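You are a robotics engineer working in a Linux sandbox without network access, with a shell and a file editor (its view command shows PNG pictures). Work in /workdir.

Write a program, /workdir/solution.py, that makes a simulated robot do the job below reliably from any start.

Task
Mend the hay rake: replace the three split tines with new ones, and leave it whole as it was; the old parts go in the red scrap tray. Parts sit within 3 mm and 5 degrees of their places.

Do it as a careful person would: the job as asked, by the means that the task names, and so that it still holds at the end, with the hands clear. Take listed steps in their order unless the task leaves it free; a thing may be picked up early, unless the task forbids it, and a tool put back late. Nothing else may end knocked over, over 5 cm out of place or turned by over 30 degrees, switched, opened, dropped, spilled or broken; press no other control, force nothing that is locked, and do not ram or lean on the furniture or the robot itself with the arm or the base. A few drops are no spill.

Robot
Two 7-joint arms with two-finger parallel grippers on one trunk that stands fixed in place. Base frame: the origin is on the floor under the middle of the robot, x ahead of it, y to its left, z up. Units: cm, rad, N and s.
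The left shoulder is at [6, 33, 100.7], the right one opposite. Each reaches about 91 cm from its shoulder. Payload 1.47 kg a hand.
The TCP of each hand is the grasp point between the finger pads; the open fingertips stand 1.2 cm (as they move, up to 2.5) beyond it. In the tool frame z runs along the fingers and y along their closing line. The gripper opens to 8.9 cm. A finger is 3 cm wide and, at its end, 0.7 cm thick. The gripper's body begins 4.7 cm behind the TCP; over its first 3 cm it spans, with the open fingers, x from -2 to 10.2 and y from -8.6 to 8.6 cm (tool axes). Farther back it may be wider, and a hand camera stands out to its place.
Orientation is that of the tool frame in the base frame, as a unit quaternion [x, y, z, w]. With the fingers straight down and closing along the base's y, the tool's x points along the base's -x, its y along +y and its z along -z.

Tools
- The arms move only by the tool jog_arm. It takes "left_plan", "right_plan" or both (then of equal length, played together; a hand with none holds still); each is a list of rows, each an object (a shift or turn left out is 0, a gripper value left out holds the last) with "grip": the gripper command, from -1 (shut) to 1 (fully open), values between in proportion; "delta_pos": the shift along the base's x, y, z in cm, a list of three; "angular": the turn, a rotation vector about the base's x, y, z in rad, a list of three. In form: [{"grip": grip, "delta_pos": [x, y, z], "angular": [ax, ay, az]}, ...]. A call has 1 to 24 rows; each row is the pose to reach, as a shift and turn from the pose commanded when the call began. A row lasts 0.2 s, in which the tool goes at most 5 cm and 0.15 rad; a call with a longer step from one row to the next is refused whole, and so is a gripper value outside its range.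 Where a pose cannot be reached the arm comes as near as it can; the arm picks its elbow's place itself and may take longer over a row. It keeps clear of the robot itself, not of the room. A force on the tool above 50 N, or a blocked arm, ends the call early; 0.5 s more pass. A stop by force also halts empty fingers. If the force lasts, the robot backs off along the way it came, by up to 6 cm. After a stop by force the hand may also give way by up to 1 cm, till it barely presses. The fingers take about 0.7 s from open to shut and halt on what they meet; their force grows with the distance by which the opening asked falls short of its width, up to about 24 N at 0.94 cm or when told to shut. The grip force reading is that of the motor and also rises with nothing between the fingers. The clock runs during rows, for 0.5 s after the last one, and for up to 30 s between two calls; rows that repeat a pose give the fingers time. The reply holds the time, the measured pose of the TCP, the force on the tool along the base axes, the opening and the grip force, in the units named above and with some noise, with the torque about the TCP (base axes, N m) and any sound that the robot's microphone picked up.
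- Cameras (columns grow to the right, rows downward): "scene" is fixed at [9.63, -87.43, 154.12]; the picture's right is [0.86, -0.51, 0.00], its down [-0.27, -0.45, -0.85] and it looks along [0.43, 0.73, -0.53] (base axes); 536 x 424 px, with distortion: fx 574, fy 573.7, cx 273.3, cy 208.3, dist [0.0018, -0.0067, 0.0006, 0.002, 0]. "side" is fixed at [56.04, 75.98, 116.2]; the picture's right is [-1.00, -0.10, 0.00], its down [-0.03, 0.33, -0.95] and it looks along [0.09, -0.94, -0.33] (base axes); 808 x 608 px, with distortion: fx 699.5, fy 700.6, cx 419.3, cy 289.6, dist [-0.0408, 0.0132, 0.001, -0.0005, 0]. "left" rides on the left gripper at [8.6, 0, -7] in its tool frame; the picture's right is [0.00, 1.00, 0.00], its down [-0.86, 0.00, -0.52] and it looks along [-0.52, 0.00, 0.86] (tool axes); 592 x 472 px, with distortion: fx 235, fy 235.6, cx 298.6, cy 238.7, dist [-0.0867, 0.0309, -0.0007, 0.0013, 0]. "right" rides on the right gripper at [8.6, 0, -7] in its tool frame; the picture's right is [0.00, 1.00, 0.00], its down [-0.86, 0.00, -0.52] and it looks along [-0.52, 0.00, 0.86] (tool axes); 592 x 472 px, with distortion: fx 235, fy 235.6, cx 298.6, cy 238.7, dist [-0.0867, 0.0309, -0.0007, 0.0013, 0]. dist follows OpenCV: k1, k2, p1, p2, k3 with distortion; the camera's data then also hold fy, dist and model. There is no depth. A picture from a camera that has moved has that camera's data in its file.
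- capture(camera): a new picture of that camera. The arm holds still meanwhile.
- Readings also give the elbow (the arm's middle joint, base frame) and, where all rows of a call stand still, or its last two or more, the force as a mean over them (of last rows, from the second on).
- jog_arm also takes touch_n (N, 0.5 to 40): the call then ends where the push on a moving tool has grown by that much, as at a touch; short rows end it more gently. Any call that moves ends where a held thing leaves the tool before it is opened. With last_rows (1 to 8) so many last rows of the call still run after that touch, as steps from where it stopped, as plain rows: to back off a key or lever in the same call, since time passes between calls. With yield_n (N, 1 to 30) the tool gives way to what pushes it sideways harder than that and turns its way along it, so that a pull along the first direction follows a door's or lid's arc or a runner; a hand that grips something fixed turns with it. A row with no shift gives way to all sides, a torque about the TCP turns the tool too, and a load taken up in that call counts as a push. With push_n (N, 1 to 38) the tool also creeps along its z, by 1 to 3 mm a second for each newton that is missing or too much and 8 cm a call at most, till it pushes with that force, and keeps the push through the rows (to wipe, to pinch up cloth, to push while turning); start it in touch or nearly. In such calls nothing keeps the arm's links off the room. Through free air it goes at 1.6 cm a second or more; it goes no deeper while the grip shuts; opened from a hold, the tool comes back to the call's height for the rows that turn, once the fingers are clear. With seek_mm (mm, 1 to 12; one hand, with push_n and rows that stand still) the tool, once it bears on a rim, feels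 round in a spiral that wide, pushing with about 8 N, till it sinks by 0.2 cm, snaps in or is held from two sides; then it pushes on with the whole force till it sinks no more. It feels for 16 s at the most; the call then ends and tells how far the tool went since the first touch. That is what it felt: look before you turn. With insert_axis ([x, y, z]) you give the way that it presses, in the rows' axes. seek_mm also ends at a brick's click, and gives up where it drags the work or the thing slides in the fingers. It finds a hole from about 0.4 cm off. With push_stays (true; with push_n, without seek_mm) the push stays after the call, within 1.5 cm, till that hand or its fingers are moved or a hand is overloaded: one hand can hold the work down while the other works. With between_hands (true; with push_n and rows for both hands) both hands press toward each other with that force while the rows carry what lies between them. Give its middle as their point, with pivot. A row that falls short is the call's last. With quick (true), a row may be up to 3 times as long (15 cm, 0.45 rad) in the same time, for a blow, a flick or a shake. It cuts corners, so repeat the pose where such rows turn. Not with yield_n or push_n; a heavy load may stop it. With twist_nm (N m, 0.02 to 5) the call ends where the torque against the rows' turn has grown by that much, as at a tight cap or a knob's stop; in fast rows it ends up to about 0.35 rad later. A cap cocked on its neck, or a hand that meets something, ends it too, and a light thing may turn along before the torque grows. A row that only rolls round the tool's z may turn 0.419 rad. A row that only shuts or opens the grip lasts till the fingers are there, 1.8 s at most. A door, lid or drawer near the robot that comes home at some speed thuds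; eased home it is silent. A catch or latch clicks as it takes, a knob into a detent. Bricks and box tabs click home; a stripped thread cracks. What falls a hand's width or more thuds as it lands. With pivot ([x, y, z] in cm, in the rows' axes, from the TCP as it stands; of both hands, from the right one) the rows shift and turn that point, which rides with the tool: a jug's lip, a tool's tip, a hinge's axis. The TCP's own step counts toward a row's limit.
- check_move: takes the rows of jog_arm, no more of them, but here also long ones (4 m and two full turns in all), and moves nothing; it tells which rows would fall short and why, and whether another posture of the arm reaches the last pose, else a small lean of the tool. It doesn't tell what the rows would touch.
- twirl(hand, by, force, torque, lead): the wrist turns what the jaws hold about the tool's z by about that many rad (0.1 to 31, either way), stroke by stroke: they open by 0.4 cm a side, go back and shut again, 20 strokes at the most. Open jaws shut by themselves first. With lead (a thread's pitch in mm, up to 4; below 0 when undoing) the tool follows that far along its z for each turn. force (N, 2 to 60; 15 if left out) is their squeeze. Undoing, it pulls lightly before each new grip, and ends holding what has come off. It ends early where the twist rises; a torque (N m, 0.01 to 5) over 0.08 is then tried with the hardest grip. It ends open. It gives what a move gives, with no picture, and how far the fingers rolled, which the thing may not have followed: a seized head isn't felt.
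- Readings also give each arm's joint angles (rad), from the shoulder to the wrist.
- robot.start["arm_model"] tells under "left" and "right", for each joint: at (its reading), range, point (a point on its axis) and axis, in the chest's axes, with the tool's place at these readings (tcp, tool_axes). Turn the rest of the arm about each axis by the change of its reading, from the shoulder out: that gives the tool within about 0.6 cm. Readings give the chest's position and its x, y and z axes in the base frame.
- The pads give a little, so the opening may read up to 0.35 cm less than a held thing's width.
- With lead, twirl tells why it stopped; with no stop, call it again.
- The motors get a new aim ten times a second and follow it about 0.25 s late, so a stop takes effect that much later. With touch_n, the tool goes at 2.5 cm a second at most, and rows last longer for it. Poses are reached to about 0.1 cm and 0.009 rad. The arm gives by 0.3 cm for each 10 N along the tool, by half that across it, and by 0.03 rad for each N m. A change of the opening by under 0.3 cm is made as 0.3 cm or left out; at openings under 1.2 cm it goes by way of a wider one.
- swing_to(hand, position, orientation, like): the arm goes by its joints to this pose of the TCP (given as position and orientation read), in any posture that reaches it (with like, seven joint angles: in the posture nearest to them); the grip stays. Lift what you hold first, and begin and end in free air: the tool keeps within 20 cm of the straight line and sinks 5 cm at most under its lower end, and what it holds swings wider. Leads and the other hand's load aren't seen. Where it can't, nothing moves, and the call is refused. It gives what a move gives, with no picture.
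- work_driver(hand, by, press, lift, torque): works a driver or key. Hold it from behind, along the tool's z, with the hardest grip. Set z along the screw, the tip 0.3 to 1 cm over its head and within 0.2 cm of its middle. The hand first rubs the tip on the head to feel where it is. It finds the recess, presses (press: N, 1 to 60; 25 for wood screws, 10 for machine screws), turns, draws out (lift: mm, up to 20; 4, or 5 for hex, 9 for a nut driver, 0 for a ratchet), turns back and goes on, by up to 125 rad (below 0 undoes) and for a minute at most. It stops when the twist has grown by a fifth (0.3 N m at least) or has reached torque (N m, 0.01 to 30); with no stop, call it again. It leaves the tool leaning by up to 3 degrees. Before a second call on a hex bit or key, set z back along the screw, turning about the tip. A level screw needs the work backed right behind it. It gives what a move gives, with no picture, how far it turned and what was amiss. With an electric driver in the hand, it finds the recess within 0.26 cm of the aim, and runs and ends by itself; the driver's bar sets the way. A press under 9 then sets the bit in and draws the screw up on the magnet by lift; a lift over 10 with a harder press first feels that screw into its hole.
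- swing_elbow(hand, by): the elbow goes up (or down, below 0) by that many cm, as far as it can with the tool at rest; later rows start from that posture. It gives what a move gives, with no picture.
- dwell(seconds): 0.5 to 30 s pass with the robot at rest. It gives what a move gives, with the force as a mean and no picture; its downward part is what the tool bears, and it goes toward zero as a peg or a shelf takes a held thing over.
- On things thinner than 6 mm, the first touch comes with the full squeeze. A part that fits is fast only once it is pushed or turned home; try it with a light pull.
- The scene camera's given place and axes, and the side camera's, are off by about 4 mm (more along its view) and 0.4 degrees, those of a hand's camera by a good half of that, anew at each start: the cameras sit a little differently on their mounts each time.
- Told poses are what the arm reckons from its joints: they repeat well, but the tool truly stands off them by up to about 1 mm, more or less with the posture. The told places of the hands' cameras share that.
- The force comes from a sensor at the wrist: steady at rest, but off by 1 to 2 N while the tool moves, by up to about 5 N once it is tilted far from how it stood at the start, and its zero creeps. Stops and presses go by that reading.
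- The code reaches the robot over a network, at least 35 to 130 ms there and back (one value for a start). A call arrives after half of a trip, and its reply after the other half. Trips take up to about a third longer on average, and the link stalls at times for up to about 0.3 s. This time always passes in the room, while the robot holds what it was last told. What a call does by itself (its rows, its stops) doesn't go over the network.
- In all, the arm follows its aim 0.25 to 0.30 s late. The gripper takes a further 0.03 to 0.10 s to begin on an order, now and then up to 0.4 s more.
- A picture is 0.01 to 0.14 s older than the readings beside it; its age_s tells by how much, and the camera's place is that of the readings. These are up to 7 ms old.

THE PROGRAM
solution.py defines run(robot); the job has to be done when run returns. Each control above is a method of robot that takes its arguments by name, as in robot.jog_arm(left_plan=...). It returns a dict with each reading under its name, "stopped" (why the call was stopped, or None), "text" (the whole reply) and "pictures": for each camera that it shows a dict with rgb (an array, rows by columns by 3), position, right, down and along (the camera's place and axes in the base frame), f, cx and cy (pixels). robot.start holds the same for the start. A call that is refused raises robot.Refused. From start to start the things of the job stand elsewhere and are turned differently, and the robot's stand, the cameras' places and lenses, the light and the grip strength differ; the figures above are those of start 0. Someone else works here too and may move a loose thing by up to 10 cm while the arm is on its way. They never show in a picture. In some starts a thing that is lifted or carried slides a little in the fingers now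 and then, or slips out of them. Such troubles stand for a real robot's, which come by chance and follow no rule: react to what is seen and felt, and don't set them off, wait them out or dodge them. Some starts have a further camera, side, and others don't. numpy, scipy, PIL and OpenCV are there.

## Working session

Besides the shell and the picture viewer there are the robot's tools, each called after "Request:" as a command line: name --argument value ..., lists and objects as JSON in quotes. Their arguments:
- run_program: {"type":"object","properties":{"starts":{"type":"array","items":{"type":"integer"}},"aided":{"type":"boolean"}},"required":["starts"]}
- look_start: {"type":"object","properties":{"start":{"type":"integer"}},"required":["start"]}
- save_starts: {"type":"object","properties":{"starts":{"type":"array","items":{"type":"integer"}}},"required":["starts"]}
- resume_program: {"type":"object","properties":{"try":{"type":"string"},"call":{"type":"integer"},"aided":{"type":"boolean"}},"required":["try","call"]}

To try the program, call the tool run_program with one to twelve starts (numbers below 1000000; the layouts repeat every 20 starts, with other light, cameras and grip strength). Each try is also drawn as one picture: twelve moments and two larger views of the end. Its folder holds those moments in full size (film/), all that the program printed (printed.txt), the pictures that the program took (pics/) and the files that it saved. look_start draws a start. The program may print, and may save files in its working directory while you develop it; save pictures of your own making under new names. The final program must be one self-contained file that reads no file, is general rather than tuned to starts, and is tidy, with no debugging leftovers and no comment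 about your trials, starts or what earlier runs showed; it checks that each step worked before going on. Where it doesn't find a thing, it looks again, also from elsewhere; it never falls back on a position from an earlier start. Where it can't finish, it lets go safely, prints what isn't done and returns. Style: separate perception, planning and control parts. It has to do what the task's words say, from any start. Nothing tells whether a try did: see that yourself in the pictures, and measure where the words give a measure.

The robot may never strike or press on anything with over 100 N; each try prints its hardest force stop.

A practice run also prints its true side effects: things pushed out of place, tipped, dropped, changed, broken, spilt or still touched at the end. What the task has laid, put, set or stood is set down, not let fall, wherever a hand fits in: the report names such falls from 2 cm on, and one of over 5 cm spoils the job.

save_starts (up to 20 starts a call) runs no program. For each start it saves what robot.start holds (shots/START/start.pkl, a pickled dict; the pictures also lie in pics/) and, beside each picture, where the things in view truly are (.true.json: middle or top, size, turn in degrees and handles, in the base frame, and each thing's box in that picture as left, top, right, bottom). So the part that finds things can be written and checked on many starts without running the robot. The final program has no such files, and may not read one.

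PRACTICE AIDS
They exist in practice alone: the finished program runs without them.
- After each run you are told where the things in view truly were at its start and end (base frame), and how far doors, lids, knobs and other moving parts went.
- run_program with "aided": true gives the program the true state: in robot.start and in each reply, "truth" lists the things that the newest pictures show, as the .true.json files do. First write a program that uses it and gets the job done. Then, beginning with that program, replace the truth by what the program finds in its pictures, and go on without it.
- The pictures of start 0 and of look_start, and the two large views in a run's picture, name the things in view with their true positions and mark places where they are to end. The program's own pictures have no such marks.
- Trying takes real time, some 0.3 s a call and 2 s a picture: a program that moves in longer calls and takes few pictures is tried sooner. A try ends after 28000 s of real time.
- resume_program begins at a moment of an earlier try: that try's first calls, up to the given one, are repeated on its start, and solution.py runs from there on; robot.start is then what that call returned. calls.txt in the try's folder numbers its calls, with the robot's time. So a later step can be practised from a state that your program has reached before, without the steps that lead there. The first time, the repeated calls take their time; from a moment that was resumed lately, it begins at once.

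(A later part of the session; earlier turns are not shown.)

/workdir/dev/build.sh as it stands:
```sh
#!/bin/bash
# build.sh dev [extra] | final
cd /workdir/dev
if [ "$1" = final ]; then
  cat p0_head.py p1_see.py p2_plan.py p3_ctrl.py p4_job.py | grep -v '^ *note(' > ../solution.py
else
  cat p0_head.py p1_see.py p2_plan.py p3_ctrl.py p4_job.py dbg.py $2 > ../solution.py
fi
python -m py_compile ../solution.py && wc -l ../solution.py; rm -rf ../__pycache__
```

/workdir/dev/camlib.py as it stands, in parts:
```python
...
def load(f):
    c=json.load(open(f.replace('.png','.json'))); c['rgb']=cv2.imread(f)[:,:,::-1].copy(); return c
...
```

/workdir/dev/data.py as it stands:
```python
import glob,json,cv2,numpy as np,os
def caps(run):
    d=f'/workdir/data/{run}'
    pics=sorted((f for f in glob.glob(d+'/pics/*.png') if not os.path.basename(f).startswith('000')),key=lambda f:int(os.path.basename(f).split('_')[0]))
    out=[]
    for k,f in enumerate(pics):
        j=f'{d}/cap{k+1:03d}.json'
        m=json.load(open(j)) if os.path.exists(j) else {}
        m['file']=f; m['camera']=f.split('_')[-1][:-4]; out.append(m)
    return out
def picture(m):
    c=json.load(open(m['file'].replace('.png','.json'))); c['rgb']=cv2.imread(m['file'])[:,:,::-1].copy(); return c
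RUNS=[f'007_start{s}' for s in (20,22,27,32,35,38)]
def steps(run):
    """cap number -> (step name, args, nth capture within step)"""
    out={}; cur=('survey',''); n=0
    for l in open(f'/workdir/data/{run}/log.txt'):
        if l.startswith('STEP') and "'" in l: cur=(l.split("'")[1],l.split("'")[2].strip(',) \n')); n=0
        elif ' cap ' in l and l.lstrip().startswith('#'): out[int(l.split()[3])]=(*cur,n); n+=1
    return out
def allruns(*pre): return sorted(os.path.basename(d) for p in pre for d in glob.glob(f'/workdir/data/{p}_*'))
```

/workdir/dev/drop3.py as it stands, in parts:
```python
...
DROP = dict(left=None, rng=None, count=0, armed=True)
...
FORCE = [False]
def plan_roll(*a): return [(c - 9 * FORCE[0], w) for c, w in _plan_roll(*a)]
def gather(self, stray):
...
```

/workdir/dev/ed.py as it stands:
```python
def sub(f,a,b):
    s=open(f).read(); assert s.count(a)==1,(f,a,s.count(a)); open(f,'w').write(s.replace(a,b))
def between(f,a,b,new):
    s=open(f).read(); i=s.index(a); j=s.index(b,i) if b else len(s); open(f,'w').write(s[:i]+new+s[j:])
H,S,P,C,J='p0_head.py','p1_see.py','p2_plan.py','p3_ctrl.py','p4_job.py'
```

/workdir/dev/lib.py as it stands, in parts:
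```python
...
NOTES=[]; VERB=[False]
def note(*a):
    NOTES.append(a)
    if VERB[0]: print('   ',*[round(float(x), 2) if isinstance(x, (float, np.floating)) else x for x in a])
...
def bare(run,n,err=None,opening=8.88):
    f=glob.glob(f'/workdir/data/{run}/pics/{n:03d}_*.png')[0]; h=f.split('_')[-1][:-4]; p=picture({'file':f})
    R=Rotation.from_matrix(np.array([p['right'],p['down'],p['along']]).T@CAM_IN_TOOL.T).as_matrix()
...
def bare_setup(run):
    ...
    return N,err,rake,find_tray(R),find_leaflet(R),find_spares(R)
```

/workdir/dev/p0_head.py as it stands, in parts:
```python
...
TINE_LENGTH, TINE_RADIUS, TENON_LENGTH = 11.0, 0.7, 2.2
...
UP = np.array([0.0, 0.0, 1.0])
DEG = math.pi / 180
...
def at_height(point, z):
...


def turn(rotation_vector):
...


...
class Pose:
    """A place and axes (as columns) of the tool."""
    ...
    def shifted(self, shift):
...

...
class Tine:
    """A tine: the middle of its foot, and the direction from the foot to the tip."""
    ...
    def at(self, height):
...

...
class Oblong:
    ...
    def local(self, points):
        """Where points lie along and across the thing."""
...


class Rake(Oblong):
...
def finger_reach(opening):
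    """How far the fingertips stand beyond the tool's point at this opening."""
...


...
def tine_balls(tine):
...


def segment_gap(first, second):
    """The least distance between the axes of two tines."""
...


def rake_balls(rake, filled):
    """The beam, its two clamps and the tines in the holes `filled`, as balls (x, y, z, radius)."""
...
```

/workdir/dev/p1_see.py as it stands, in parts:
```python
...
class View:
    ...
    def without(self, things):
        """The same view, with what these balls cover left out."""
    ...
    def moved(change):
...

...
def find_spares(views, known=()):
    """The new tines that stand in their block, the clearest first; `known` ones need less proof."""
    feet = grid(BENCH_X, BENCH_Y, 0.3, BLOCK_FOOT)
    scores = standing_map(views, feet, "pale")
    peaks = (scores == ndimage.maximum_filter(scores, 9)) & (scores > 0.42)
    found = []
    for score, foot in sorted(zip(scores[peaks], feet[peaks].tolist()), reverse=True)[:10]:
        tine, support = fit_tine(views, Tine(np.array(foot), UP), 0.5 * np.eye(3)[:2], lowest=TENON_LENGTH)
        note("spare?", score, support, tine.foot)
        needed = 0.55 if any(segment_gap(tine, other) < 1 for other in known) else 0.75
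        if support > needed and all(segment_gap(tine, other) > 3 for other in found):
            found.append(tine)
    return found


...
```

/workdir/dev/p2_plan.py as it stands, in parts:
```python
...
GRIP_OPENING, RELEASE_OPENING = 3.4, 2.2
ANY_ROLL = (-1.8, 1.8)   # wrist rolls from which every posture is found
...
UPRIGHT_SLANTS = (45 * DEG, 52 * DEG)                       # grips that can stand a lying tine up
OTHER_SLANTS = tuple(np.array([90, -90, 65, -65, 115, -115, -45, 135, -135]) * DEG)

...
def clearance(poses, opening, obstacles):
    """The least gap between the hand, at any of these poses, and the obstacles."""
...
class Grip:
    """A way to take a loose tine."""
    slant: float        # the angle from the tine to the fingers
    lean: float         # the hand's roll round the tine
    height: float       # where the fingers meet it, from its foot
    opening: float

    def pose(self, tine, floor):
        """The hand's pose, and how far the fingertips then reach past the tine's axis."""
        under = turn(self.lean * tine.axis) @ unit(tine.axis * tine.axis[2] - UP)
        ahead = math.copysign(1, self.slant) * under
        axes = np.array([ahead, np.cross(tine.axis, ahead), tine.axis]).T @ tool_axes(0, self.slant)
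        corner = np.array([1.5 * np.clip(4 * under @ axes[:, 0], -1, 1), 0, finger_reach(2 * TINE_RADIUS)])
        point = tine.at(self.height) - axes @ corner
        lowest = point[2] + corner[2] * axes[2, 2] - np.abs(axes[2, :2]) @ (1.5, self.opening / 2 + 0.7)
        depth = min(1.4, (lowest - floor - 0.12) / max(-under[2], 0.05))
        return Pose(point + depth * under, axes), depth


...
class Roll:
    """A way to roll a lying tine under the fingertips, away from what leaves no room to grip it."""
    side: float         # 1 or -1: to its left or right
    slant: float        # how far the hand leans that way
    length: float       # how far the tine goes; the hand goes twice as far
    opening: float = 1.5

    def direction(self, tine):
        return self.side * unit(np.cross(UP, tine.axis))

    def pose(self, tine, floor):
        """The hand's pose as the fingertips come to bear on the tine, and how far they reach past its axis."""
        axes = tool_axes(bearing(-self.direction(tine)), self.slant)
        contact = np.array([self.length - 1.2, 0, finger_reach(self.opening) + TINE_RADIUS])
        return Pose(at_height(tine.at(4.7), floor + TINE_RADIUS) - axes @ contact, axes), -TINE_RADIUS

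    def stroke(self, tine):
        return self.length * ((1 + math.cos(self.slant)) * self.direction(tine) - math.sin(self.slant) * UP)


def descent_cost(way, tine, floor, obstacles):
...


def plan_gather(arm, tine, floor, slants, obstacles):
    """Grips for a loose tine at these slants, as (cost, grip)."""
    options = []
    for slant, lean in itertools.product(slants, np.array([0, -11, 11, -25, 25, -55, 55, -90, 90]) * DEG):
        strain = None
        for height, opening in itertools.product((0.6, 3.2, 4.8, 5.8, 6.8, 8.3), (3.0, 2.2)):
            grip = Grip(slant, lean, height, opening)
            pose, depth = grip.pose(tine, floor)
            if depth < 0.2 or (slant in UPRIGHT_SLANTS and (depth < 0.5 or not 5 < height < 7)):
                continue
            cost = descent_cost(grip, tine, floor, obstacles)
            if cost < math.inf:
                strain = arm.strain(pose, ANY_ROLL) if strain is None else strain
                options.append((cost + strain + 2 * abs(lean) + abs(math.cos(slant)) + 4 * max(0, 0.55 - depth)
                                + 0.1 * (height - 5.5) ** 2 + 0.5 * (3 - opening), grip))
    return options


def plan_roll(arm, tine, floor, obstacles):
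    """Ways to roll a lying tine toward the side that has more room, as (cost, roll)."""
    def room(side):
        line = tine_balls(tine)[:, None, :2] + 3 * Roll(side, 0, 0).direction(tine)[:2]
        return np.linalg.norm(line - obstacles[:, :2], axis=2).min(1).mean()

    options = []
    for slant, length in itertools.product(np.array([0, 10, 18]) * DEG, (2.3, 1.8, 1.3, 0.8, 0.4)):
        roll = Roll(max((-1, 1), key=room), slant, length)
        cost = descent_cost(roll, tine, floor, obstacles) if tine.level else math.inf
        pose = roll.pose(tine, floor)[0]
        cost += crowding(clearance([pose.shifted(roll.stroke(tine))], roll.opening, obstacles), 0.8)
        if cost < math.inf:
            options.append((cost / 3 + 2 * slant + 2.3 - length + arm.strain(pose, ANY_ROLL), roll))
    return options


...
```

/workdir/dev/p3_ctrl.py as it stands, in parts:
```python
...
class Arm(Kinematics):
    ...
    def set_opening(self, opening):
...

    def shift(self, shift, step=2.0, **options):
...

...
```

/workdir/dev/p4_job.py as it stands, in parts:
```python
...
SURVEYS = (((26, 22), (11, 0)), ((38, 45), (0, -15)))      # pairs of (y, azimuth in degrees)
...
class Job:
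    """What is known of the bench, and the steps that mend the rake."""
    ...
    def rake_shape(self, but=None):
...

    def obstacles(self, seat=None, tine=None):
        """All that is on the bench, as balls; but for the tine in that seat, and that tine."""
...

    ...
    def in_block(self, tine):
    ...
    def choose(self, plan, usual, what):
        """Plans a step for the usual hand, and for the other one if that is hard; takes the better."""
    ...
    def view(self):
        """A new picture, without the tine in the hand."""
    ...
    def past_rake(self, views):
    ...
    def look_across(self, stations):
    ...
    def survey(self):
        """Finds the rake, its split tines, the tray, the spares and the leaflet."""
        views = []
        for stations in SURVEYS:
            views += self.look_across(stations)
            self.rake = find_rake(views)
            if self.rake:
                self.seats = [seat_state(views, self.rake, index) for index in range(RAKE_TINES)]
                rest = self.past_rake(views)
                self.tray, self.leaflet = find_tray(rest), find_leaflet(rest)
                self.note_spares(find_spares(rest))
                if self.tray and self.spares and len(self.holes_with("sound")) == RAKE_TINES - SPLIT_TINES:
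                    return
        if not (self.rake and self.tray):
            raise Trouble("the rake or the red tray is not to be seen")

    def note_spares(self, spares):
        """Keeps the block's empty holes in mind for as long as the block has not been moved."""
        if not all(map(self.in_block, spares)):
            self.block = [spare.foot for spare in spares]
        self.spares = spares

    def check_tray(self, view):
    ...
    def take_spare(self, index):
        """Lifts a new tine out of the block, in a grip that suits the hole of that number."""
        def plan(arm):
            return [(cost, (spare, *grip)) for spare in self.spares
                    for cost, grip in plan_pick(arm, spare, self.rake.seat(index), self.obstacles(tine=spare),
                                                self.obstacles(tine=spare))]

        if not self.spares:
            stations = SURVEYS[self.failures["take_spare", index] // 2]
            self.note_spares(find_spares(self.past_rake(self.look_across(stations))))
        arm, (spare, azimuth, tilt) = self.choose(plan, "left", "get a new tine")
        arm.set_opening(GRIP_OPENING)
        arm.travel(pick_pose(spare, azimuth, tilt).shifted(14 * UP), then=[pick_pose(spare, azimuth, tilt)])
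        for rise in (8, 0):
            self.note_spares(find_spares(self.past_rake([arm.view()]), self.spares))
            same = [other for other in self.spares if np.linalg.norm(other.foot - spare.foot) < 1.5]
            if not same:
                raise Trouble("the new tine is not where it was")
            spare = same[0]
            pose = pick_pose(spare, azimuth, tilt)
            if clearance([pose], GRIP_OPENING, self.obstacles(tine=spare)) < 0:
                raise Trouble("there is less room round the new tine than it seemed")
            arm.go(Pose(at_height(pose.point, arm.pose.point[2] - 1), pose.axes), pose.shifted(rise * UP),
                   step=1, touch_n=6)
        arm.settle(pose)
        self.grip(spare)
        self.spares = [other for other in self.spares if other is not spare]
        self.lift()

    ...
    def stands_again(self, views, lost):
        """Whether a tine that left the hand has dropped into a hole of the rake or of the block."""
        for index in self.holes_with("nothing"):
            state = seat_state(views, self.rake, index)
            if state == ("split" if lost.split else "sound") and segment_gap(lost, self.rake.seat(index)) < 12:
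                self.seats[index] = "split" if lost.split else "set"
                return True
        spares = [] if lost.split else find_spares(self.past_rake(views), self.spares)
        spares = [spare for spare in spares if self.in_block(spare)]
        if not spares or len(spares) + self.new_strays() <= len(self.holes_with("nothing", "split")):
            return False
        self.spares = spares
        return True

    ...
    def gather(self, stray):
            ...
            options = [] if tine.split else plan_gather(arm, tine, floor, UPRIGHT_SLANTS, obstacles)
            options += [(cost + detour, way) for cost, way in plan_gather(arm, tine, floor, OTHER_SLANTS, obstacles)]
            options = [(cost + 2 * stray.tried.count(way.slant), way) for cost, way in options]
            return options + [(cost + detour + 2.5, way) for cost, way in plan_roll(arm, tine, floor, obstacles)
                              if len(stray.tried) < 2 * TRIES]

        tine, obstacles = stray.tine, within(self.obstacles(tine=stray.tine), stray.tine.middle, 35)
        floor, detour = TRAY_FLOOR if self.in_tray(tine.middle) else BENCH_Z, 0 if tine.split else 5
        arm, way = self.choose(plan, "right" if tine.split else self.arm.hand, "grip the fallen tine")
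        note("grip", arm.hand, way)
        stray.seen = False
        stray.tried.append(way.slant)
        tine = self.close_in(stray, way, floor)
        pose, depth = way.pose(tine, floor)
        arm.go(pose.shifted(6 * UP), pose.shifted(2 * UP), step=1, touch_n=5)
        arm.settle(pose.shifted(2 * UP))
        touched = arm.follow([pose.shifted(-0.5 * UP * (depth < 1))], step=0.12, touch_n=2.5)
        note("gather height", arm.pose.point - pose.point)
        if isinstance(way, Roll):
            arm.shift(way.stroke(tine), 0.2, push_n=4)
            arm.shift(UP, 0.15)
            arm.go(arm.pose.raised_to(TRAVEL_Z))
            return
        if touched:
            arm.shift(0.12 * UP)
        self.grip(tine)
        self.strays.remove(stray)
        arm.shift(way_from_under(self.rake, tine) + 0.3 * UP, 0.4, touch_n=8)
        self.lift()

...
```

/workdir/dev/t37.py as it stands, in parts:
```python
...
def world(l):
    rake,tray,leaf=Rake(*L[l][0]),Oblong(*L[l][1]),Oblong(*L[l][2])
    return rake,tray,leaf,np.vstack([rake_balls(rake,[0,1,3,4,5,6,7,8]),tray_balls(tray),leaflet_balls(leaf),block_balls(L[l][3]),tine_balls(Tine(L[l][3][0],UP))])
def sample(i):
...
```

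```bash
cd /workdir/dev && export OMP_NUM_THREADS=1 OPENBLAS_NUM_THREADS=1 && cat > /tmp/e.py <<'EOF'
from ed import *
sub(P,'''    opening: float

    def pose(self, tine, floor):
        """The hand's pose, and how far the fingertips then reach past the tine's axis."""
''','''    opening: float
    skew: float = 0.0   # how far the closing fingers swing a lying tine round

    def swung(self, tine):
        return tine.moved(tine.at(self.height), self.skew * UP)

    def pose(self, tine, floor):
        """The hand's pose, and how far the fingertips then reach past the tine's axis."""
        tine = self.swung(tine)
''')
between(P,"def plan_gather(","def plan_roll(",'''def room_round(tine, obstacles):
    """The least gap between a tine's axis and the obstacles, as seen from above."""
    gaps = np.linalg.norm(tine_balls(tine)[:, None, :2] - obstacles[:, :2], axis=2) - obstacles[:, 3]
    return gaps.min(initial=math.inf)


def plan_gather(arm, tine, floor, slants, obstacles):
    """Grips for a loose tine at these slants, as (cost, grip)."""
    options = []
    attitudes = [(lean, 0) for lean in (0, -11, 11, -25, 25, -55, 55, -90, 90)]
    attitudes += [(0, skew) for skew in (-20, 20, -35, 35, -50, 50) if tine.level]
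    for slant, (lean, skew) in itertools.product(slants, np.array(attitudes) * DEG):
        strain = None
        for height, opening in itertools.product((0.6, 3.2, 4.8, 5.8, 6.8, 8.3), (3.0, 2.2)):
            grip = Grip(slant, lean, height, opening + 3 * math.tan(abs(skew)), skew)
            pose, depth = grip.pose(tine, floor)
            if depth < 0.2 or (slant in UPRIGHT_SLANTS and (depth < 0.5 or not 5 < height < 7)):
                continue
            if skew and not (4 < height < 6 and room_round(grip.swung(tine), obstacles) > 1):
                continue
            cost = descent_cost(grip, tine, floor, obstacles)
            if cost < math.inf:
                strain = arm.strain(pose, ANY_ROLL) if strain is None else strain
                cost += 2 * abs(lean) + 4 * abs(skew) + abs(math.cos(slant)) + 4 * max(0, 0.55 - depth)
                options.append((cost + strain + 0.1 * (height - 5.5) ** 2 + 0.5 * (3 - opening), grip))
    return options


''')
sub(P,"np.array([0, 10, 18]) * DEG, (2.3","np.array([0, 10, 18, 23, 28]) * DEG, (2.3")
sub(J,'''        if touched:
            arm.shift(0.12 * UP)
        self.grip(tine)
''','''        if touched:                                         # the fingertips move ahead as they shut
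            arm.shift((0.12 + (finger_reach(way.opening) - finger_reach(3)) * pose.axes[2, 2]) * UP)
        if way.skew:
            arm.set_opening(2 * TINE_RADIUS)
            arm.set_opening(RELEASE_OPENING)
        self.grip(way.swung(tine))
''')
sub(J,'''        arm, way = self.choose(plan, "right" if tine.split else self.arm.hand, "grip the fallen tine")
        note("grip", arm.hand, way)
        stray.seen = False
''','''        stray.seen = False                                  # if this fails, it is looked for anew
        arm, way = self.choose(plan, "right" if tine.split else self.arm.hand, "grip the fallen tine")
        note("grip", arm.hand, way)
''')
EOF
PYTHONPATH=. python /tmp/e.py; sed -i 's/block_balls(L\[l\]\[3\]),/block_balls(L[l][3]),block_balls(L[l][3])-[0,0,1.3,0],/' t37.py; time python t37.py; cat drop.py drop3.py
```

```text
upright 214 other 127 roll 28 hard 16 none 15
20 0 [88. -4.] [0.1 1. ] r [ 1. 27.] l [-6. -1.] [inf inf inf]
35 15 [68. 32.] [-0. -1.] r [13. 25.] l [ 2. -1.] [inf inf inf]
65 5 [47. 35.] [-0.8 -0.6] r [24. -3.] l [ 30. -31.] [inf 4.3 inf]
79 19 [85.  6.] [ 0.2 -1. ] r [ 9. 23.] l [-1. -2.] [inf inf inf]
81 1 [55. 15.] [-0.8 -0.6] r [6. 2.] l [  9. -24.] [inf 6.7 inf]
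111 11 [64. 20.] [-0. -1.] r [16. 21.] l [ 6. -0.] [inf inf 4.3]
119 19 [81.  4.] [0.6 0.8] r [ 6. 19.] l [-4. -6.] [inf  7. inf]
140 0 [68.  2.] [0.2 1. ] r [5. 6.] l [ -3. -21.] [inf  5. inf]
155 15 [68. 41.] [-0. -1.] r [22. 26.] l [11. -1.] [inf inf 4.9]
159 19 [92. 31.] [-0.3  1. ] r [34. 28.] l [25.  1.] [inf inf inf]
160 0 [64.  2.] [-0.6 -0.8] r [5. 2.] l [ -4. -26.] [inf inf inf]
167 7 [72.  8.] [-0.4 -0.9] r [10. 21.] l [-0. -1.] [inf inf inf]
179 19 [81. 11.] [0.7 0.7] r [13. 19.] l [ 3. -7.] [inf 4.  4.9]
199 19 [ 81. -13.] [-0.  1.] r [-10.  21.] l [-20.  -3.] [inf inf inf]
200 0 [68.  3.] [0.4 0.9] r [7. 6.] l [ -1. -21.] [inf inf inf]
207 7 [71.  5.] [0.4 0.9] r [ 7. 20.] l [-3. -0.] [inf inf inf]
210 10 [82. 30.] [-0.7 -0.7] r [21. 27.] l [30.  0.] [7.7 4.1 4.6]
216 16 [69. 24.] [ 0.2 -1. ] r [21. 23.] l [17. -1.] [inf 4.3 inf]
259 19 [69.  9.] [-0.5 -0.9] r [10.  7.] l [ -1. -19.] [inf inf inf]
260 0 [67. -2.] [-0.9 -0.4] r [1. 5.] l [ -7. -22.] [inf inf inf]
277 17 [71. 14.] [0.3 1. ] r [ 5. 19.] l [-7. -1.] [inf 4.2 inf]
280 0 [81.  2.] [ 0.1 -1. ] r [ 7. 19.] l [-1. -9.] [6.7 4.3 inf]
285 5 [51. 20.] [1.  0.3] r [10.  2.] l [ 17. -24.] [inf inf inf]
299 19 [82. 18.] [-0.2 -1. ] r [20. 19.] l [10. -7.] [5.3 4.7 inf]
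306 6 [50. 16.] [ 1.  -0.1] r [10.  1.] l [ 12. -27.] [inf inf inf]
319 19 [81.  6.] [-0.4 -0.9] r [ 8. 19.] l [-2. -6.] [inf inf inf]
320 0 [74. 13.] [-0.6 -0.8] r [17. 12.] l [  9. -16.] [inf  4. inf]
323 3 [64. 43.] [-0. -1.] r [28. 15.] l [42. -5.] [inf inf 4.9]
347 7 [50.  0.] [0.4 0.9] r [ 0. -1.] l [-16. -18.] [inf inf inf]
352 12 [71. 21.] [0. 1.] r [20. 21.] l [ 8. -0.] [inf inf 4.2]
383 3 [78. 36.] [ 0.2 -1. ] r [21. 29.] l [34.  8.] [6.3 4.1 inf]

# ---- fault injection (development only)
import random
_jog = Arm.jog
DROP = dict(left=None, rng=None, count=0, armed=True)
def jog(arm, rows, **options):
    if DROP['rng'] is None:
        DROP['rng'] = random.Random(int(arm.station.robot.start['pictures']['left']['rgb'].sum()) + SEED)
    rng = DROP['rng']
    if not arm.holds:
        DROP['left'] = None
        return _jog(arm, rows, **options)
    if DROP['left'] is None:
        DROP['left'] = rng.uniform(*SPAN) if DROP['armed'] else 1e9
    P = np.array([r.get('delta_pos', [0, 0, 0]) for r in rows]); d = np.cumsum(np.linalg.norm(np.diff(np.vstack([[0, 0, 0], P]), axis=0), axis=1))
    if d[-1] < DROP['left'] or options:
        DROP['left'] -= d[-1] * (not options)
        return _jog(arm, rows, **options)
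    r = int(np.searchsorted(d, DROP['left'])); DROP['left'] = None; DROP['armed'] = False
    rows = [dict(x) for x in (rows + [rows[-1]] * 3)[:r + 3]]
    for x in rows[max(r - 1, 0):]: x['grip'] = -0.5
    _jog(arm, rows); note('DROPPED', arm.pose.point); _jog(arm, [{'grip': -1}] * 3)
    return 'injected: the held thing left the tool'
Arm.jog = jog
def arming(name, on):
    f = getattr(Job, name)
    def g(self, *a):
        DROP['armed'] = on; return f(self, *a)
    setattr(Job, name, g)
SEED, SPAN = 0, (6, 52)
arming('pull', True); arming('take_spare', True); arming('gather', False); arming('peck', False)

# ---- fault injection (development only)
import random
_jog = Arm.jog
DROP = dict(left=None, rng=None, count=0, armed=True)
def jog(arm, rows, **options):
    if DROP['rng'] is None:
        DROP['rng'] = random.Random(int(arm.station.robot.start['pictures']['left']['rgb'].sum()) + SEED)
    rng = DROP['rng']
    if not arm.holds:
        DROP['left'] = None
        return _jog(arm, rows, **options)
    if DROP['left'] is None:
        DROP['left'] = rng.uniform(*SPAN) if DROP['armed'] else 1e9
    P = np.array([r.get('delta_pos', [0, 0, 0]) for r in rows]); d = np.cumsum(np.linalg.norm(np.diff(np.vstack([[0, 0, 0], P]), axis=0), axis=1))
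    if d[-1] < DROP['left'] or options:
        DROP['left'] -= d[-1] * (not options)
        return _jog(arm, rows, **options)
    r = int(np.searchsorted(d, DROP['left'])); DROP['left'] = None; DROP['armed'] = False
    rows = [dict(x) for x in (rows + [rows[-1]] * 3)[:min(r + 3, 24)]]
    for x in rows[max(r - 1, 0):]: x['grip'] = -0.5
    _jog(arm, rows); note('DROPPED', arm.pose.point); _jog(arm, [{'grip': -1}] * 3)
    return 'injected: the held thing left the tool'
Arm.jog = jog
def arming(name, on):
    f = getattr(Job, name)
    def g(self, *a):
        DROP['armed'] = on; return f(self, *a)
    setattr(Job, name, g)
SEED, SPAN = 2, (12, 45)
arming('pull', False); arming('take_spare', True); arming('gather', False); arming('peck', False)

_plan_roll = plan_roll
_gather = Job.gather
FORCE = [False]
def plan_roll(*a): return [(c - 9 * FORCE[0], w) for c, w in _plan_roll(*a)]
def gather(self, stray):
    FORCE[0] = not stray.tried and DROP['rng'].random() < 0.5
    return _gather(self, stray)
Job.gather = gather
_pull = Job.pull
def pull(self, index):
    _pull(self, index); DROP['armed'] = index == 7; DROP['left'] = None
Job.pull = pull
real	2m55.631s
user	5m27.493s
sys	0m0.208s
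```

```bash
cd /workdir/dev && export OMP_NUM_THREADS=1 OPENBLAS_NUM_THREADS=1 && cat > t38.py <<'EOF'
from t37 import *
for i in (35,167,207):
    l,t=sample(i); rake,tray,leaf,ob=world(l); print(i,t,leaf.local(t.at([0,11]))[:,1])
    side=1 if Roll(1,0,0).direction(t)[0]<0 else -1
    print([np.linalg.norm(tine_balls(t)[:, None, :2] + 3 * Roll(s, 0, 0).direction(t)[:2] - ob[:, :2], axis=2).min(1).mean() for s in (side,-side)])
    for sl in (0,10,18,28):
      print([ (ln,round(float(clearance([p.shifted(z*UP) for z in (0,2,5,9)],r.opening,ob)),2),round(float(clearance([p.shifted(r.stroke(t))],r.opening,ob)),2),[round(float(a.strain(p,ANY_ROLL)),1) for a in A]) for ln in (1.3,.4) for r in [Roll(side,sl*DEG,ln)] for p in [r.pose(t,74)[0]]])
for i in (285,306,160,260,200,259):
    l,t=sample(i); rake,tray,leaf,ob=world(l); print(i,rake.local(t.at([0,11])).ravel()); O=[]
    for sl in list(range(-150,-29,15))+list(range(30,151,15)):
      for h in (.6,1.5,3.2,4.8,6.8,8.3,9.3,10.2):
        for lean in (0,-11,11):
          g=Grip(sl*DEG,lean*DEG,h,2.2); p,d=g.pose(t,74)
          if d>.15 and descent_cost(g,t,74,ob)<99: O.append((sl,h,lean,round(float(min(a.strain(p,ANY_ROLL) for a in A)),1)))
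    print(len(O),[o for o in O if o[3]<99][:12])
EOF
python t38.py
```

```text
35 Tine(foot=array([68.15, 37.38, 74.7 ]), axis=array([-0.05, -1.  ,  0.  ]), split=False) [-0.5 -0.5]
[np.float64(3.5428309467550907), np.float64(0.6427125656009446)]
[(1.3, -0.08, 1.59, [inf, inf]), (0.4, 0.45, 1.08, [inf, inf])]
[(1.3, -0.06, 1.71, [inf, inf]), (0.4, 0.61, 1.17, [inf, inf])]
[(1.3, -0.01, 1.8, [inf, inf]), (0.4, 0.71, 1.23, [inf, inf])]
[(1.3, 0.18, 1.9, [inf, inf]), (0.4, 0.84, 1.3, [inf, inf])]
167 Tine(foot=array([74.54, 12.63, 74.7 ]), axis=array([-0.4 , -0.92,  0.  ]), split=False) [-0.5 -0.5]
[np.float64(3.5470760614142267), np.float64(0.6661475555276427)]
[(1.3, -0.5, 1.55, [inf, inf]), (0.4, 0.35, 1.02, [inf, inf])]
[(1.3, -0.37, 1.67, [inf, inf]), (0.4, 0.53, 1.11, [inf, inf])]
[(1.3, -0.25, 1.12, [inf, inf]), (0.4, 0.63, 1.18, [inf, inf])]
[(1.3, 0.03, -0.72, [2.9, inf]), (0.4, 0.78, 0.07, [inf, inf])]
207 Tine(foot=array([69.07, -0.09, 74.7 ]), axis=array([0.4 , 0.92, 0.  ]), split=False) [-0.5 -0.5]
[np.float64(3.552149291820072), np.float64(0.6903616159903239)]
[(1.3, -0.5, 1.55, [inf, inf]), (0.4, 0.35, 1.02, [inf, inf])]
[(1.3, -0.37, 1.67, [inf, inf]), (0.4, 0.53, 1.11, [inf, inf])]
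[(1.3, -0.25, 1.12, [inf, inf]), (0.4, 0.63, 1.18, [inf, inf])]
[(1.3, 0.03, -0.72, [inf, 2.7]), (0.4, 0.78, 0.07, [inf, 2.5])]
285 [ 7.88 -3.27 11.33  7.17]
0 []
306 [10.48 -4.64  8.76  6.23]
16 [(-75, 10.2, 0, 0.1), (-75, 10.2, 11, 0.1), (-60, 9.3, 0, 1.1), (-60, 9.3, 11, 1.7), (-60, 10.2, 0, 1.5), (-60, 10.2, 11, 2.2)]
160 [ 9.11  4.82 -0.06 -1.25]
0 []
260 [ 3.59 10.   -1.78  0.4 ]
63 [(75, 0.6, 0, 2.8), (75, 0.6, -11, 2.7), (75, 1.5, 0, 2.1), (75, 1.5, -11, 2.1), (75, 3.2, -11, 1.1)]
200 [ 1.62  4.3  11.87  8.3 ]
51 [(-120, 9.3, 11, 2.8), (-120, 10.2, 11, 4.0)]
259 [15.22  9.53  5.45  4.48]
44 [(-120, 0.6, 11, 3.2), (-75, 0.6, 0, 3.1), (75, 0.6, 0, 3.7), (120, 0.6, 11, 3.3)]
```

```bash
cd /workdir/dev && export OMP_NUM_THREADS=1 OPENBLAS_NUM_THREADS=1 && cat > /tmp/e.py <<'EOF'
from ed import *
sub(P,"OTHER_SLANTS = tuple(np.array([90, -90, 65, -65, 115, -115, -45, 135, -135]) * DEG)","OTHER_SLANTS = tuple(np.r_[-135:-44:15, 60:136:15] * DEG)")
sub(P,"(0.6, 3.2, 4.8, 5.8, 6.8, 8.3)","(0.6, 3.2, 4.8, 5.8, 6.8, 8.3, 9.5)")
sub(P,"""    opening: float = 1.5
""","""    spin: float = 0.0   # the hand's turn round its own axis, which spares the wrist
    opening: float = 1.5
""")
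sub(P,"""        return Pose(at_height(tine.at(4.7), floor + TINE_RADIUS) - axes @ contact, axes), -TINE_RADIUS
""","""        point = at_height(tine.at(4.7), floor + TINE_RADIUS) - axes @ contact
        return Pose(point, axes @ turn(self.spin * UP)), -TINE_RADIUS
""")
sub(P,"""    options = []
    for slant, length in itertools.product(np.array([0, 10, 18, 23, 28]) * DEG, (2.3, 1.8, 1.3, 0.8, 0.4)):
        roll = Roll(max((-1, 1), key=room), slant, length)
""","""    options, side = [], max((-1, 1), key=room)
    for slant, length, spin in itertools.product((0, 10, 18, 25), (2.3, 1.8, 1.3, 0.8, 0.4), (0, -20, 20)):
        roll = Roll(side, slant * DEG, length, spin * DEG)
""")
sub(P,"""            options.append((cost / 3 + 2 * slant + 2.3 - length + arm.strain(pose, ANY_ROLL), roll))
""","""            awkward = 2 * (roll.slant + abs(roll.spin)) + 2.3 - length
            options.append((cost / 3 + awkward + arm.strain(pose, ANY_ROLL), roll))
""")
EOF
PYTHONPATH=. python /tmp/e.py; time python t37.py "[20,35,65,79,81,111,119,140,155,159,160,167,179,199,200,207,210,216,259,260,277,280,285,299,306,319,320,323,347,352,383]"
cat > t39.py <<'EOF'
from lib import *
for s in (120,121,122,126):
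    NOTES.clear(); N,err,rake,tray,leaf,sp=bare_setup(f'014_start{s}'); print(s,[t.foot[:2] for t in sp],[(round(n[1],2),round(n[2],2),n[3][:2]) for n in NOTES if n[0]=='spare?' and n[2]>.5])
EOF
python t39.py
```

```text
upright 0 other 4 roll 3 hard 17 none 7
20 0 [88. -4.] [0.1 1. ] r [ 1. 27.] l [-6. -1.] [inf inf inf]
35 15 [68. 32.] [-0. -1.] r [13. 25.] l [ 2. -1.] [inf inf 4.5]
79 19 [85.  6.] [ 0.2 -1. ] r [ 9. 23.] l [-1. -2.] [inf inf inf]
81 1 [55. 15.] [-0.8 -0.6] r [6. 2.] l [  9. -24.] [inf 6.7 4.9]
119 19 [81.  4.] [0.6 0.8] r [ 6. 19.] l [-4. -6.] [inf  7. inf]
140 0 [68.  2.] [0.2 1. ] r [5. 6.] l [ -3. -21.] [inf 4.4 inf]
155 15 [68. 41.] [-0. -1.] r [22. 26.] l [11. -1.] [inf inf 4.1]
159 19 [92. 31.] [-0.3  1. ] r [34. 28.] l [25.  1.] [inf inf inf]
160 0 [64.  2.] [-0.6 -0.8] r [5. 2.] l [ -4. -26.] [inf inf inf]
167 7 [72.  8.] [-0.4 -0.9] r [10. 21.] l [-0. -1.] [inf inf  5.]
179 19 [81. 11.] [0.7 0.7] r [13. 19.] l [ 3. -7.] [inf 4.  5.4]
199 19 [ 81. -13.] [-0.  1.] r [-10.  21.] l [-20.  -3.] [inf inf inf]
200 0 [68.  3.] [0.4 0.9] r [7. 6.] l [ -1. -21.] [inf 8.6 inf]
207 7 [71.  5.] [0.4 0.9] r [ 7. 20.] l [-3. -0.] [inf inf 4.7]
216 16 [69. 24.] [ 0.2 -1. ] r [21. 23.] l [17. -1.] [inf 4.3 inf]
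259 19 [69.  9.] [-0.5 -0.9] r [10.  7.] l [ -1. -19.] [inf  7. inf]
260 0 [67. -2.] [-0.9 -0.4] r [1. 5.] l [ -7. -22.] [inf 5.5 inf]
280 0 [81.  2.] [ 0.1 -1. ] r [ 7. 19.] l [-1. -9.] [6.7 4.3 inf]
285 5 [51. 20.] [1.  0.3] r [10.  2.] l [ 17. -24.] [inf inf inf]
299 19 [82. 18.] [-0.2 -1. ] r [20. 19.] l [10. -7.] [5.3 4.7 5.5]
306 6 [50. 16.] [ 1.  -0.1] r [10.  1.] l [ 12. -27.] [inf 5.4 inf]
319 19 [81.  6.] [-0.4 -0.9] r [ 8. 19.] l [-2. -6.] [inf inf 7.2]
323 3 [64. 43.] [-0. -1.] r [28. 15.] l [42. -5.] [inf inf 4.9]
347 7 [50.  0.] [0.4 0.9] r [ 0. -1.] l [-16. -18.] [inf inf inf]
120 [array([80.7 , 16.59]), array([81.7, 11.6])] [(np.float64(0.81), np.float64(0.73), array([79.74, 21.51])), (np.float64(0.78), np.float64(0.76), array([80.7 , 16.59])), (np.float64(0.76), np.float64(0.76), array([81.7, 11.6]))]
121 [array([67.43, 43.16]), array([70.31, 33.62]), array([68.91, 38.45]), array([48.93,  0.77])] [(np.float64(0.87), np.float64(0.93), array([67.43, 43.16])), (np.float64(0.87), np.float64(0.89), array([70.31, 33.62])), (np.float64(0.86), np.float64(0.9), array([68.91, 38.45])), (np.float64(0.52), np.float64(0.78), array([48.93,  0.77]))]
122 [array([64.14, 36.55]), array([63.01, 41.48]), array([61.75, 46.28]), array([48.81,  2.21])] [(np.float64(0.84), np.float64(0.87), array([64.14, 36.55])), (np.float64(0.84), np.float64(0.89), array([63.01, 41.48])), (np.float64(0.81), np.float64(0.78), array([61.75, 46.28])), (np.float64(0.6), np.float64(0.88), array([48.81,  2.21]))]
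126 [array([55.97, 34.83]), array([62.58, 27.25]), array([59.26, 31.06])] [(np.float64(0.85), np.float64(0.97), array([55.97, 34.83])), (np.float64(0.82), np.float64(0.94), array([62.58, 27.25])), (np.float64(0.82), np.float64(0.94), array([59.26, 31.06])), (np.float64(0.56), np.float64(0.56), array([48.15, -1.73]))]
real	0m57.405s
user	1m43.649s
sys	0m0.113s
```

```bash
cd /workdir/dev && export OMP_NUM_THREADS=1 OPENBLAS_NUM_THREADS=1 && cat > t40.py <<'EOF'
from lib import *
import re
L=pickle.load(open('lay.pkl','rb')); R=[]
for run in allruns('009','011','012','013'):
    l=int(run.split('start')[1])%20; step='survey'; rake=Rake(*L[l][0])
    for line in open(f'/workdir/data/{run}/log.txt'):
        if line.startswith('STEP'): step=line[7:11]
        m=re.match(r'spare\? (\S+) (\S+) \[(.*)\]',line)
        if m:
            p=np.array(m[3].split(),float); d=min(np.linalg.norm(p-f) for f in L[l][3])
            R.append((step,float(m[1]),float(m[2]),d,room_round(Tine(p,UP),rake_balls(rake,range(9))),run,p))
for step in ('survey','take','sear'):
    T=np.array([r[1:3] for r in R if r[0]==step and r[3]<1]); print(step,len(T),'true score',np.percentile(T[:,0],[0,2,10,50]),'support',np.percentile(T[:,1],[0,2,10,50]),'sum',np.percentile(T.sum(1),[0,2,10,50]))
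    print('  false',sorted([(round(r[1]+r[2],2),r[1],r[2],round(float(r[3]),1),round(float(r[4]),1)) for r in R if r[0]==step and r[3]>=3 and r[4]>1])[::-1][:8])
print(min(r[4] for r in R if r[3]<1))
run='014_start126'; N,err,rake,tray,leaf,sp=bare_setup(run)
for n in N[24:]:
    v=bare(run,n,err,3.4)
    if v.hand=='left' and min(np.linalg.norm((v.pose.point-s.foot)[:2]) for s in sp)<1.5:
        NOTES.clear(); find_spares([v.without(rake_balls(rake,range(9)))],sp); print(n,v.pose.point,[(round(float(n[1]),2),round(float(n[2]),2),n[3][:2]) for n in NOTES if n[2]>.55])
EOF
python t40.py
```

```text
survey 102 true score [0.49 0.52 0.75 0.84] support [0.72 0.74 0.81 0.91] sum [1.21 1.41 1.61 1.75]
  false [(1.2, 0.48, 0.72, 64.8, 24.6), (1.1, 0.51, 0.59, 63.8, 25.2), (1.07, 0.48, 0.59, 34.0, 1.8), (1.06, 0.5, 0.56, 17.9, 16.8), (1.03, 0.51, 0.52, 65.9, 24.7), (1.01, 0.51, 0.5, 26.4, 17.6), (0.99, 0.51, 0.48, 65.3, 24.8), (0.99, 0.47, 0.52, 36.5, 1.9)]
take 554 true score [0.44 0.57 0.67 0.73] support [0.2  0.67 0.79 0.91] sum [0.71 1.31 1.48 1.64]
  false [(1.33, 0.63, 0.7, 11.4, 1.7), (1.26, 0.66, 0.6, 9.6, 2.5), (1.17, 0.71, 0.46, 7.3, 4.2), (1.16, 0.62, 0.54, 10.8, 1.1), (1.15, 0.57, 0.58, 6.5, 3.3), (1.15, 0.48, 0.67, 54.1, 3.3), (1.15, 0.42, 0.73, 33.1, 39.6), (1.13, 0.59, 0.54, 10.7, 1.2)]
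sear 141 true score [0.6  0.66 0.73 0.87] support [0.62 0.72 0.82 0.94] sum [1.22 1.47 1.59 1.8 ]
  false [(1.56, 0.71, 0.85, 69.7, 20.3), (1.48, 0.65, 0.83, 87.4, 32.9), (1.46, 0.62, 0.84, 60.5, 16.1), (1.44, 0.68, 0.76, 68.9, 22.8), (1.43, 0.61, 0.82, 79.3, 29.0), (1.42, 0.62, 0.8, 57.5, 3.2), (1.42, 0.61, 0.81, 77.3, 27.1), (1.4, 0.62, 0.78, 58.3, 12.8)]
4.990026936933132
143 [55.97 34.71 96.45] [(0.74, 0.89, array([62.61, 27.11])), (0.72, 0.91, array([56.09, 34.74])), (0.7, 0.94, array([59.35, 30.92])), (0.6, 0.71, array([55.25, 24.81])), (0.55, 0.63, array([55.12, 27.19]))]
145 [56.1  34.75 90.42] [(0.71, 0.94, array([56.09, 34.78])), (0.71, 0.91, array([59.36, 30.95])), (0.62, 0.62, array([55.19, 25.43])), (0.46, 0.59, array([55.9 , 49.74])), (0.44, 0.56, array([55.95, 49.9 ]))]
153 [56.1  34.68 90.47] [(0.74, 0.91, array([62.63, 27.1 ])), (0.71, 0.94, array([59.36, 30.94])), (0.68, 0.62, array([56.64, 38.3 ])), (0.6, 0.57, array([55.19, 25.  ])), (0.58, 0.68, array([57.73, 45.72])), (0.58, 0.55, array([57.41, 43.69])), (0.57, 0.77, array([58.02, 47.73])), (0.52, 0.69, array([58.36, 50.29]))]
185 [59.3  30.88 96.53] [(0.74, 0.91, array([62.57, 27.18])), (0.7, 0.91, array([59.26, 30.99])), (0.48, 0.76, array([50.42, 27.  ])), (0.42, 0.61, array([54.79, 18.57]))]
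191 [59.24 30.87 96.48] [(0.73, 0.87, array([62.58, 27.1 ])), (0.69, 0.94, array([59.31, 30.91])), (0.6, 0.57, array([59.29, 23.87]))]
193 [59.3  30.89 90.38] [(0.72, 0.94, array([62.57, 27.14])), (0.69, 0.91, array([59.3 , 30.96])), (0.44, 0.6, array([56.7 , 18.74]))]
199 [59.26 30.96 90.41] [(0.73, 0.87, array([62.59, 27.13])), (0.62, 0.57, array([59.4 , 34.61])), (0.59, 0.74, array([59.66, 43.69])), (0.58, 0.61, array([59.53, 39.93])), (0.51, 0.71, array([59.75, 46.58])), (0.48, 0.78, array([59.85, 47.96]))]
232 [62.58 27.18 96.42] [(0.74, 0.94, array([62.52, 27.18])), (0.65, 0.73, array([55.33, 22.84])), (0.47, 0.57, array([50.72, 29.27]))]
234 [62.46 27.17 90.43] [(0.73, 0.94, array([62.52, 27.18])), (0.53, 0.58, array([55.29, 24.06]))]
240 [62.51 27.13 90.43] [(0.59, 0.64, array([55.28, 23.32])), (0.5, 0.56, array([50.58, 28.45]))]
```

```bash
cd /workdir/dev && export OMP_NUM_THREADS=1 OPENBLAS_NUM_THREADS=1 && cat > /tmp/e.py <<'EOF'
from ed import *
sub(S,"""        needed = 0.55 if any(segment_gap(tine, other) < 1 for other in known) else 0.75
""","""        needed = 0.55 if any(segment_gap(tine, other) < 1 for other in known) else max(0.65, 1.38 - score)
""")
sub(J,"""                self.note_spares(find_spares(rest))
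""","""                self.note_spares(views)
""")
sub(J,'''    def note_spares(self, spares):
        """Keeps the block's empty holes in mind for as long as the block has not been moved."""
        if not all(map(self.in_block, spares)):
            self.block = [spare.foot for spare in spares]
        self.spares = spares
''','''    def spares_in(self, views):
        return [spare for spare in find_spares(self.past_rake(views), self.spares)
                if room_round(spare, self.rake_shape()) > 1.2]

    def note_spares(self, views):
        """Keeps the block's empty holes in mind for as long as the block has not been moved."""
        self.spares = self.spares_in(views)
        if not all(map(self.in_block, self.spares)):
            self.block = [spare.foot for spare in self.spares]
''')
sub(J,"""            stations = SURVEYS[self.failures["take_spare", index] // 2]
            self.note_spares(find_spares(self.past_rake(self.look_across(stations))))
""","""            self.note_spares(self.look_across(SURVEYS[self.failures["take_spare", index] // 2]))
""")
sub(J,"self.note_spares(find_spares(self.past_rake([arm.view()]), self.spares))","self.note_spares([arm.view()])")
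sub(J,"""        spares = [] if lost.split else find_spares(self.past_rake(views), self.spares)
        spares = [spare for spare in spares if self.in_block(spare)]
""","""        spares = [] if lost.split else [spare for spare in self.spares_in(views) if self.in_block(spare)]
""")
EOF
PYTHONPATH=. python /tmp/e.py; sed -n '1,/^arming(.pull/p' drop3.py > drop4.py; cat >> drop4.py <<'EOF'
_plan_gather = plan_gather
_gather = Job.gather
FORCE = [False]
def plan_gather(*a): return [(c - 5 * FORCE[0] * abs(w.skew), w) for c, w in _plan_gather(*a)]
def gather(self, stray):
    FORCE[0] = not stray.tried and DROP['rng'].random() < 0.5
    return _gather(self, stray)
Job.gather = gather
EOF
./build.sh dev drop4.py; cat sl.sh lg.sh
```

```text
1895 ../solution.py
#!/bin/bash
# sl.sh run [from-pattern] : step log
grep -E "^(STEP|TROUBLE|DROPPED|grip|close|gather height|scrap|loose\?|plan)" /workdir/data/$1/log.txt | sed 's/np.float64//g; s/array//g; s/Stray(tine=Tine//; s/, tried=.*//; s/\([0-9]\.[0-9][0-9]\)[0-9]*/\1/g; s/  */ /g' | awk '!/^loose/ || $3>0.6' | grep -v "^TROUBLE.*injected" | cut -c1-130
#!/bin/bash
# lg.sh run pattern nlines
grep -m1 -A${3:-40} "$2" /workdir/data/$1/log.txt | sed 's/ q=\[[^]]*\]//; s/; the commanded pose is now the measured one//; s/np.float64//g' | cut -c1-190
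```

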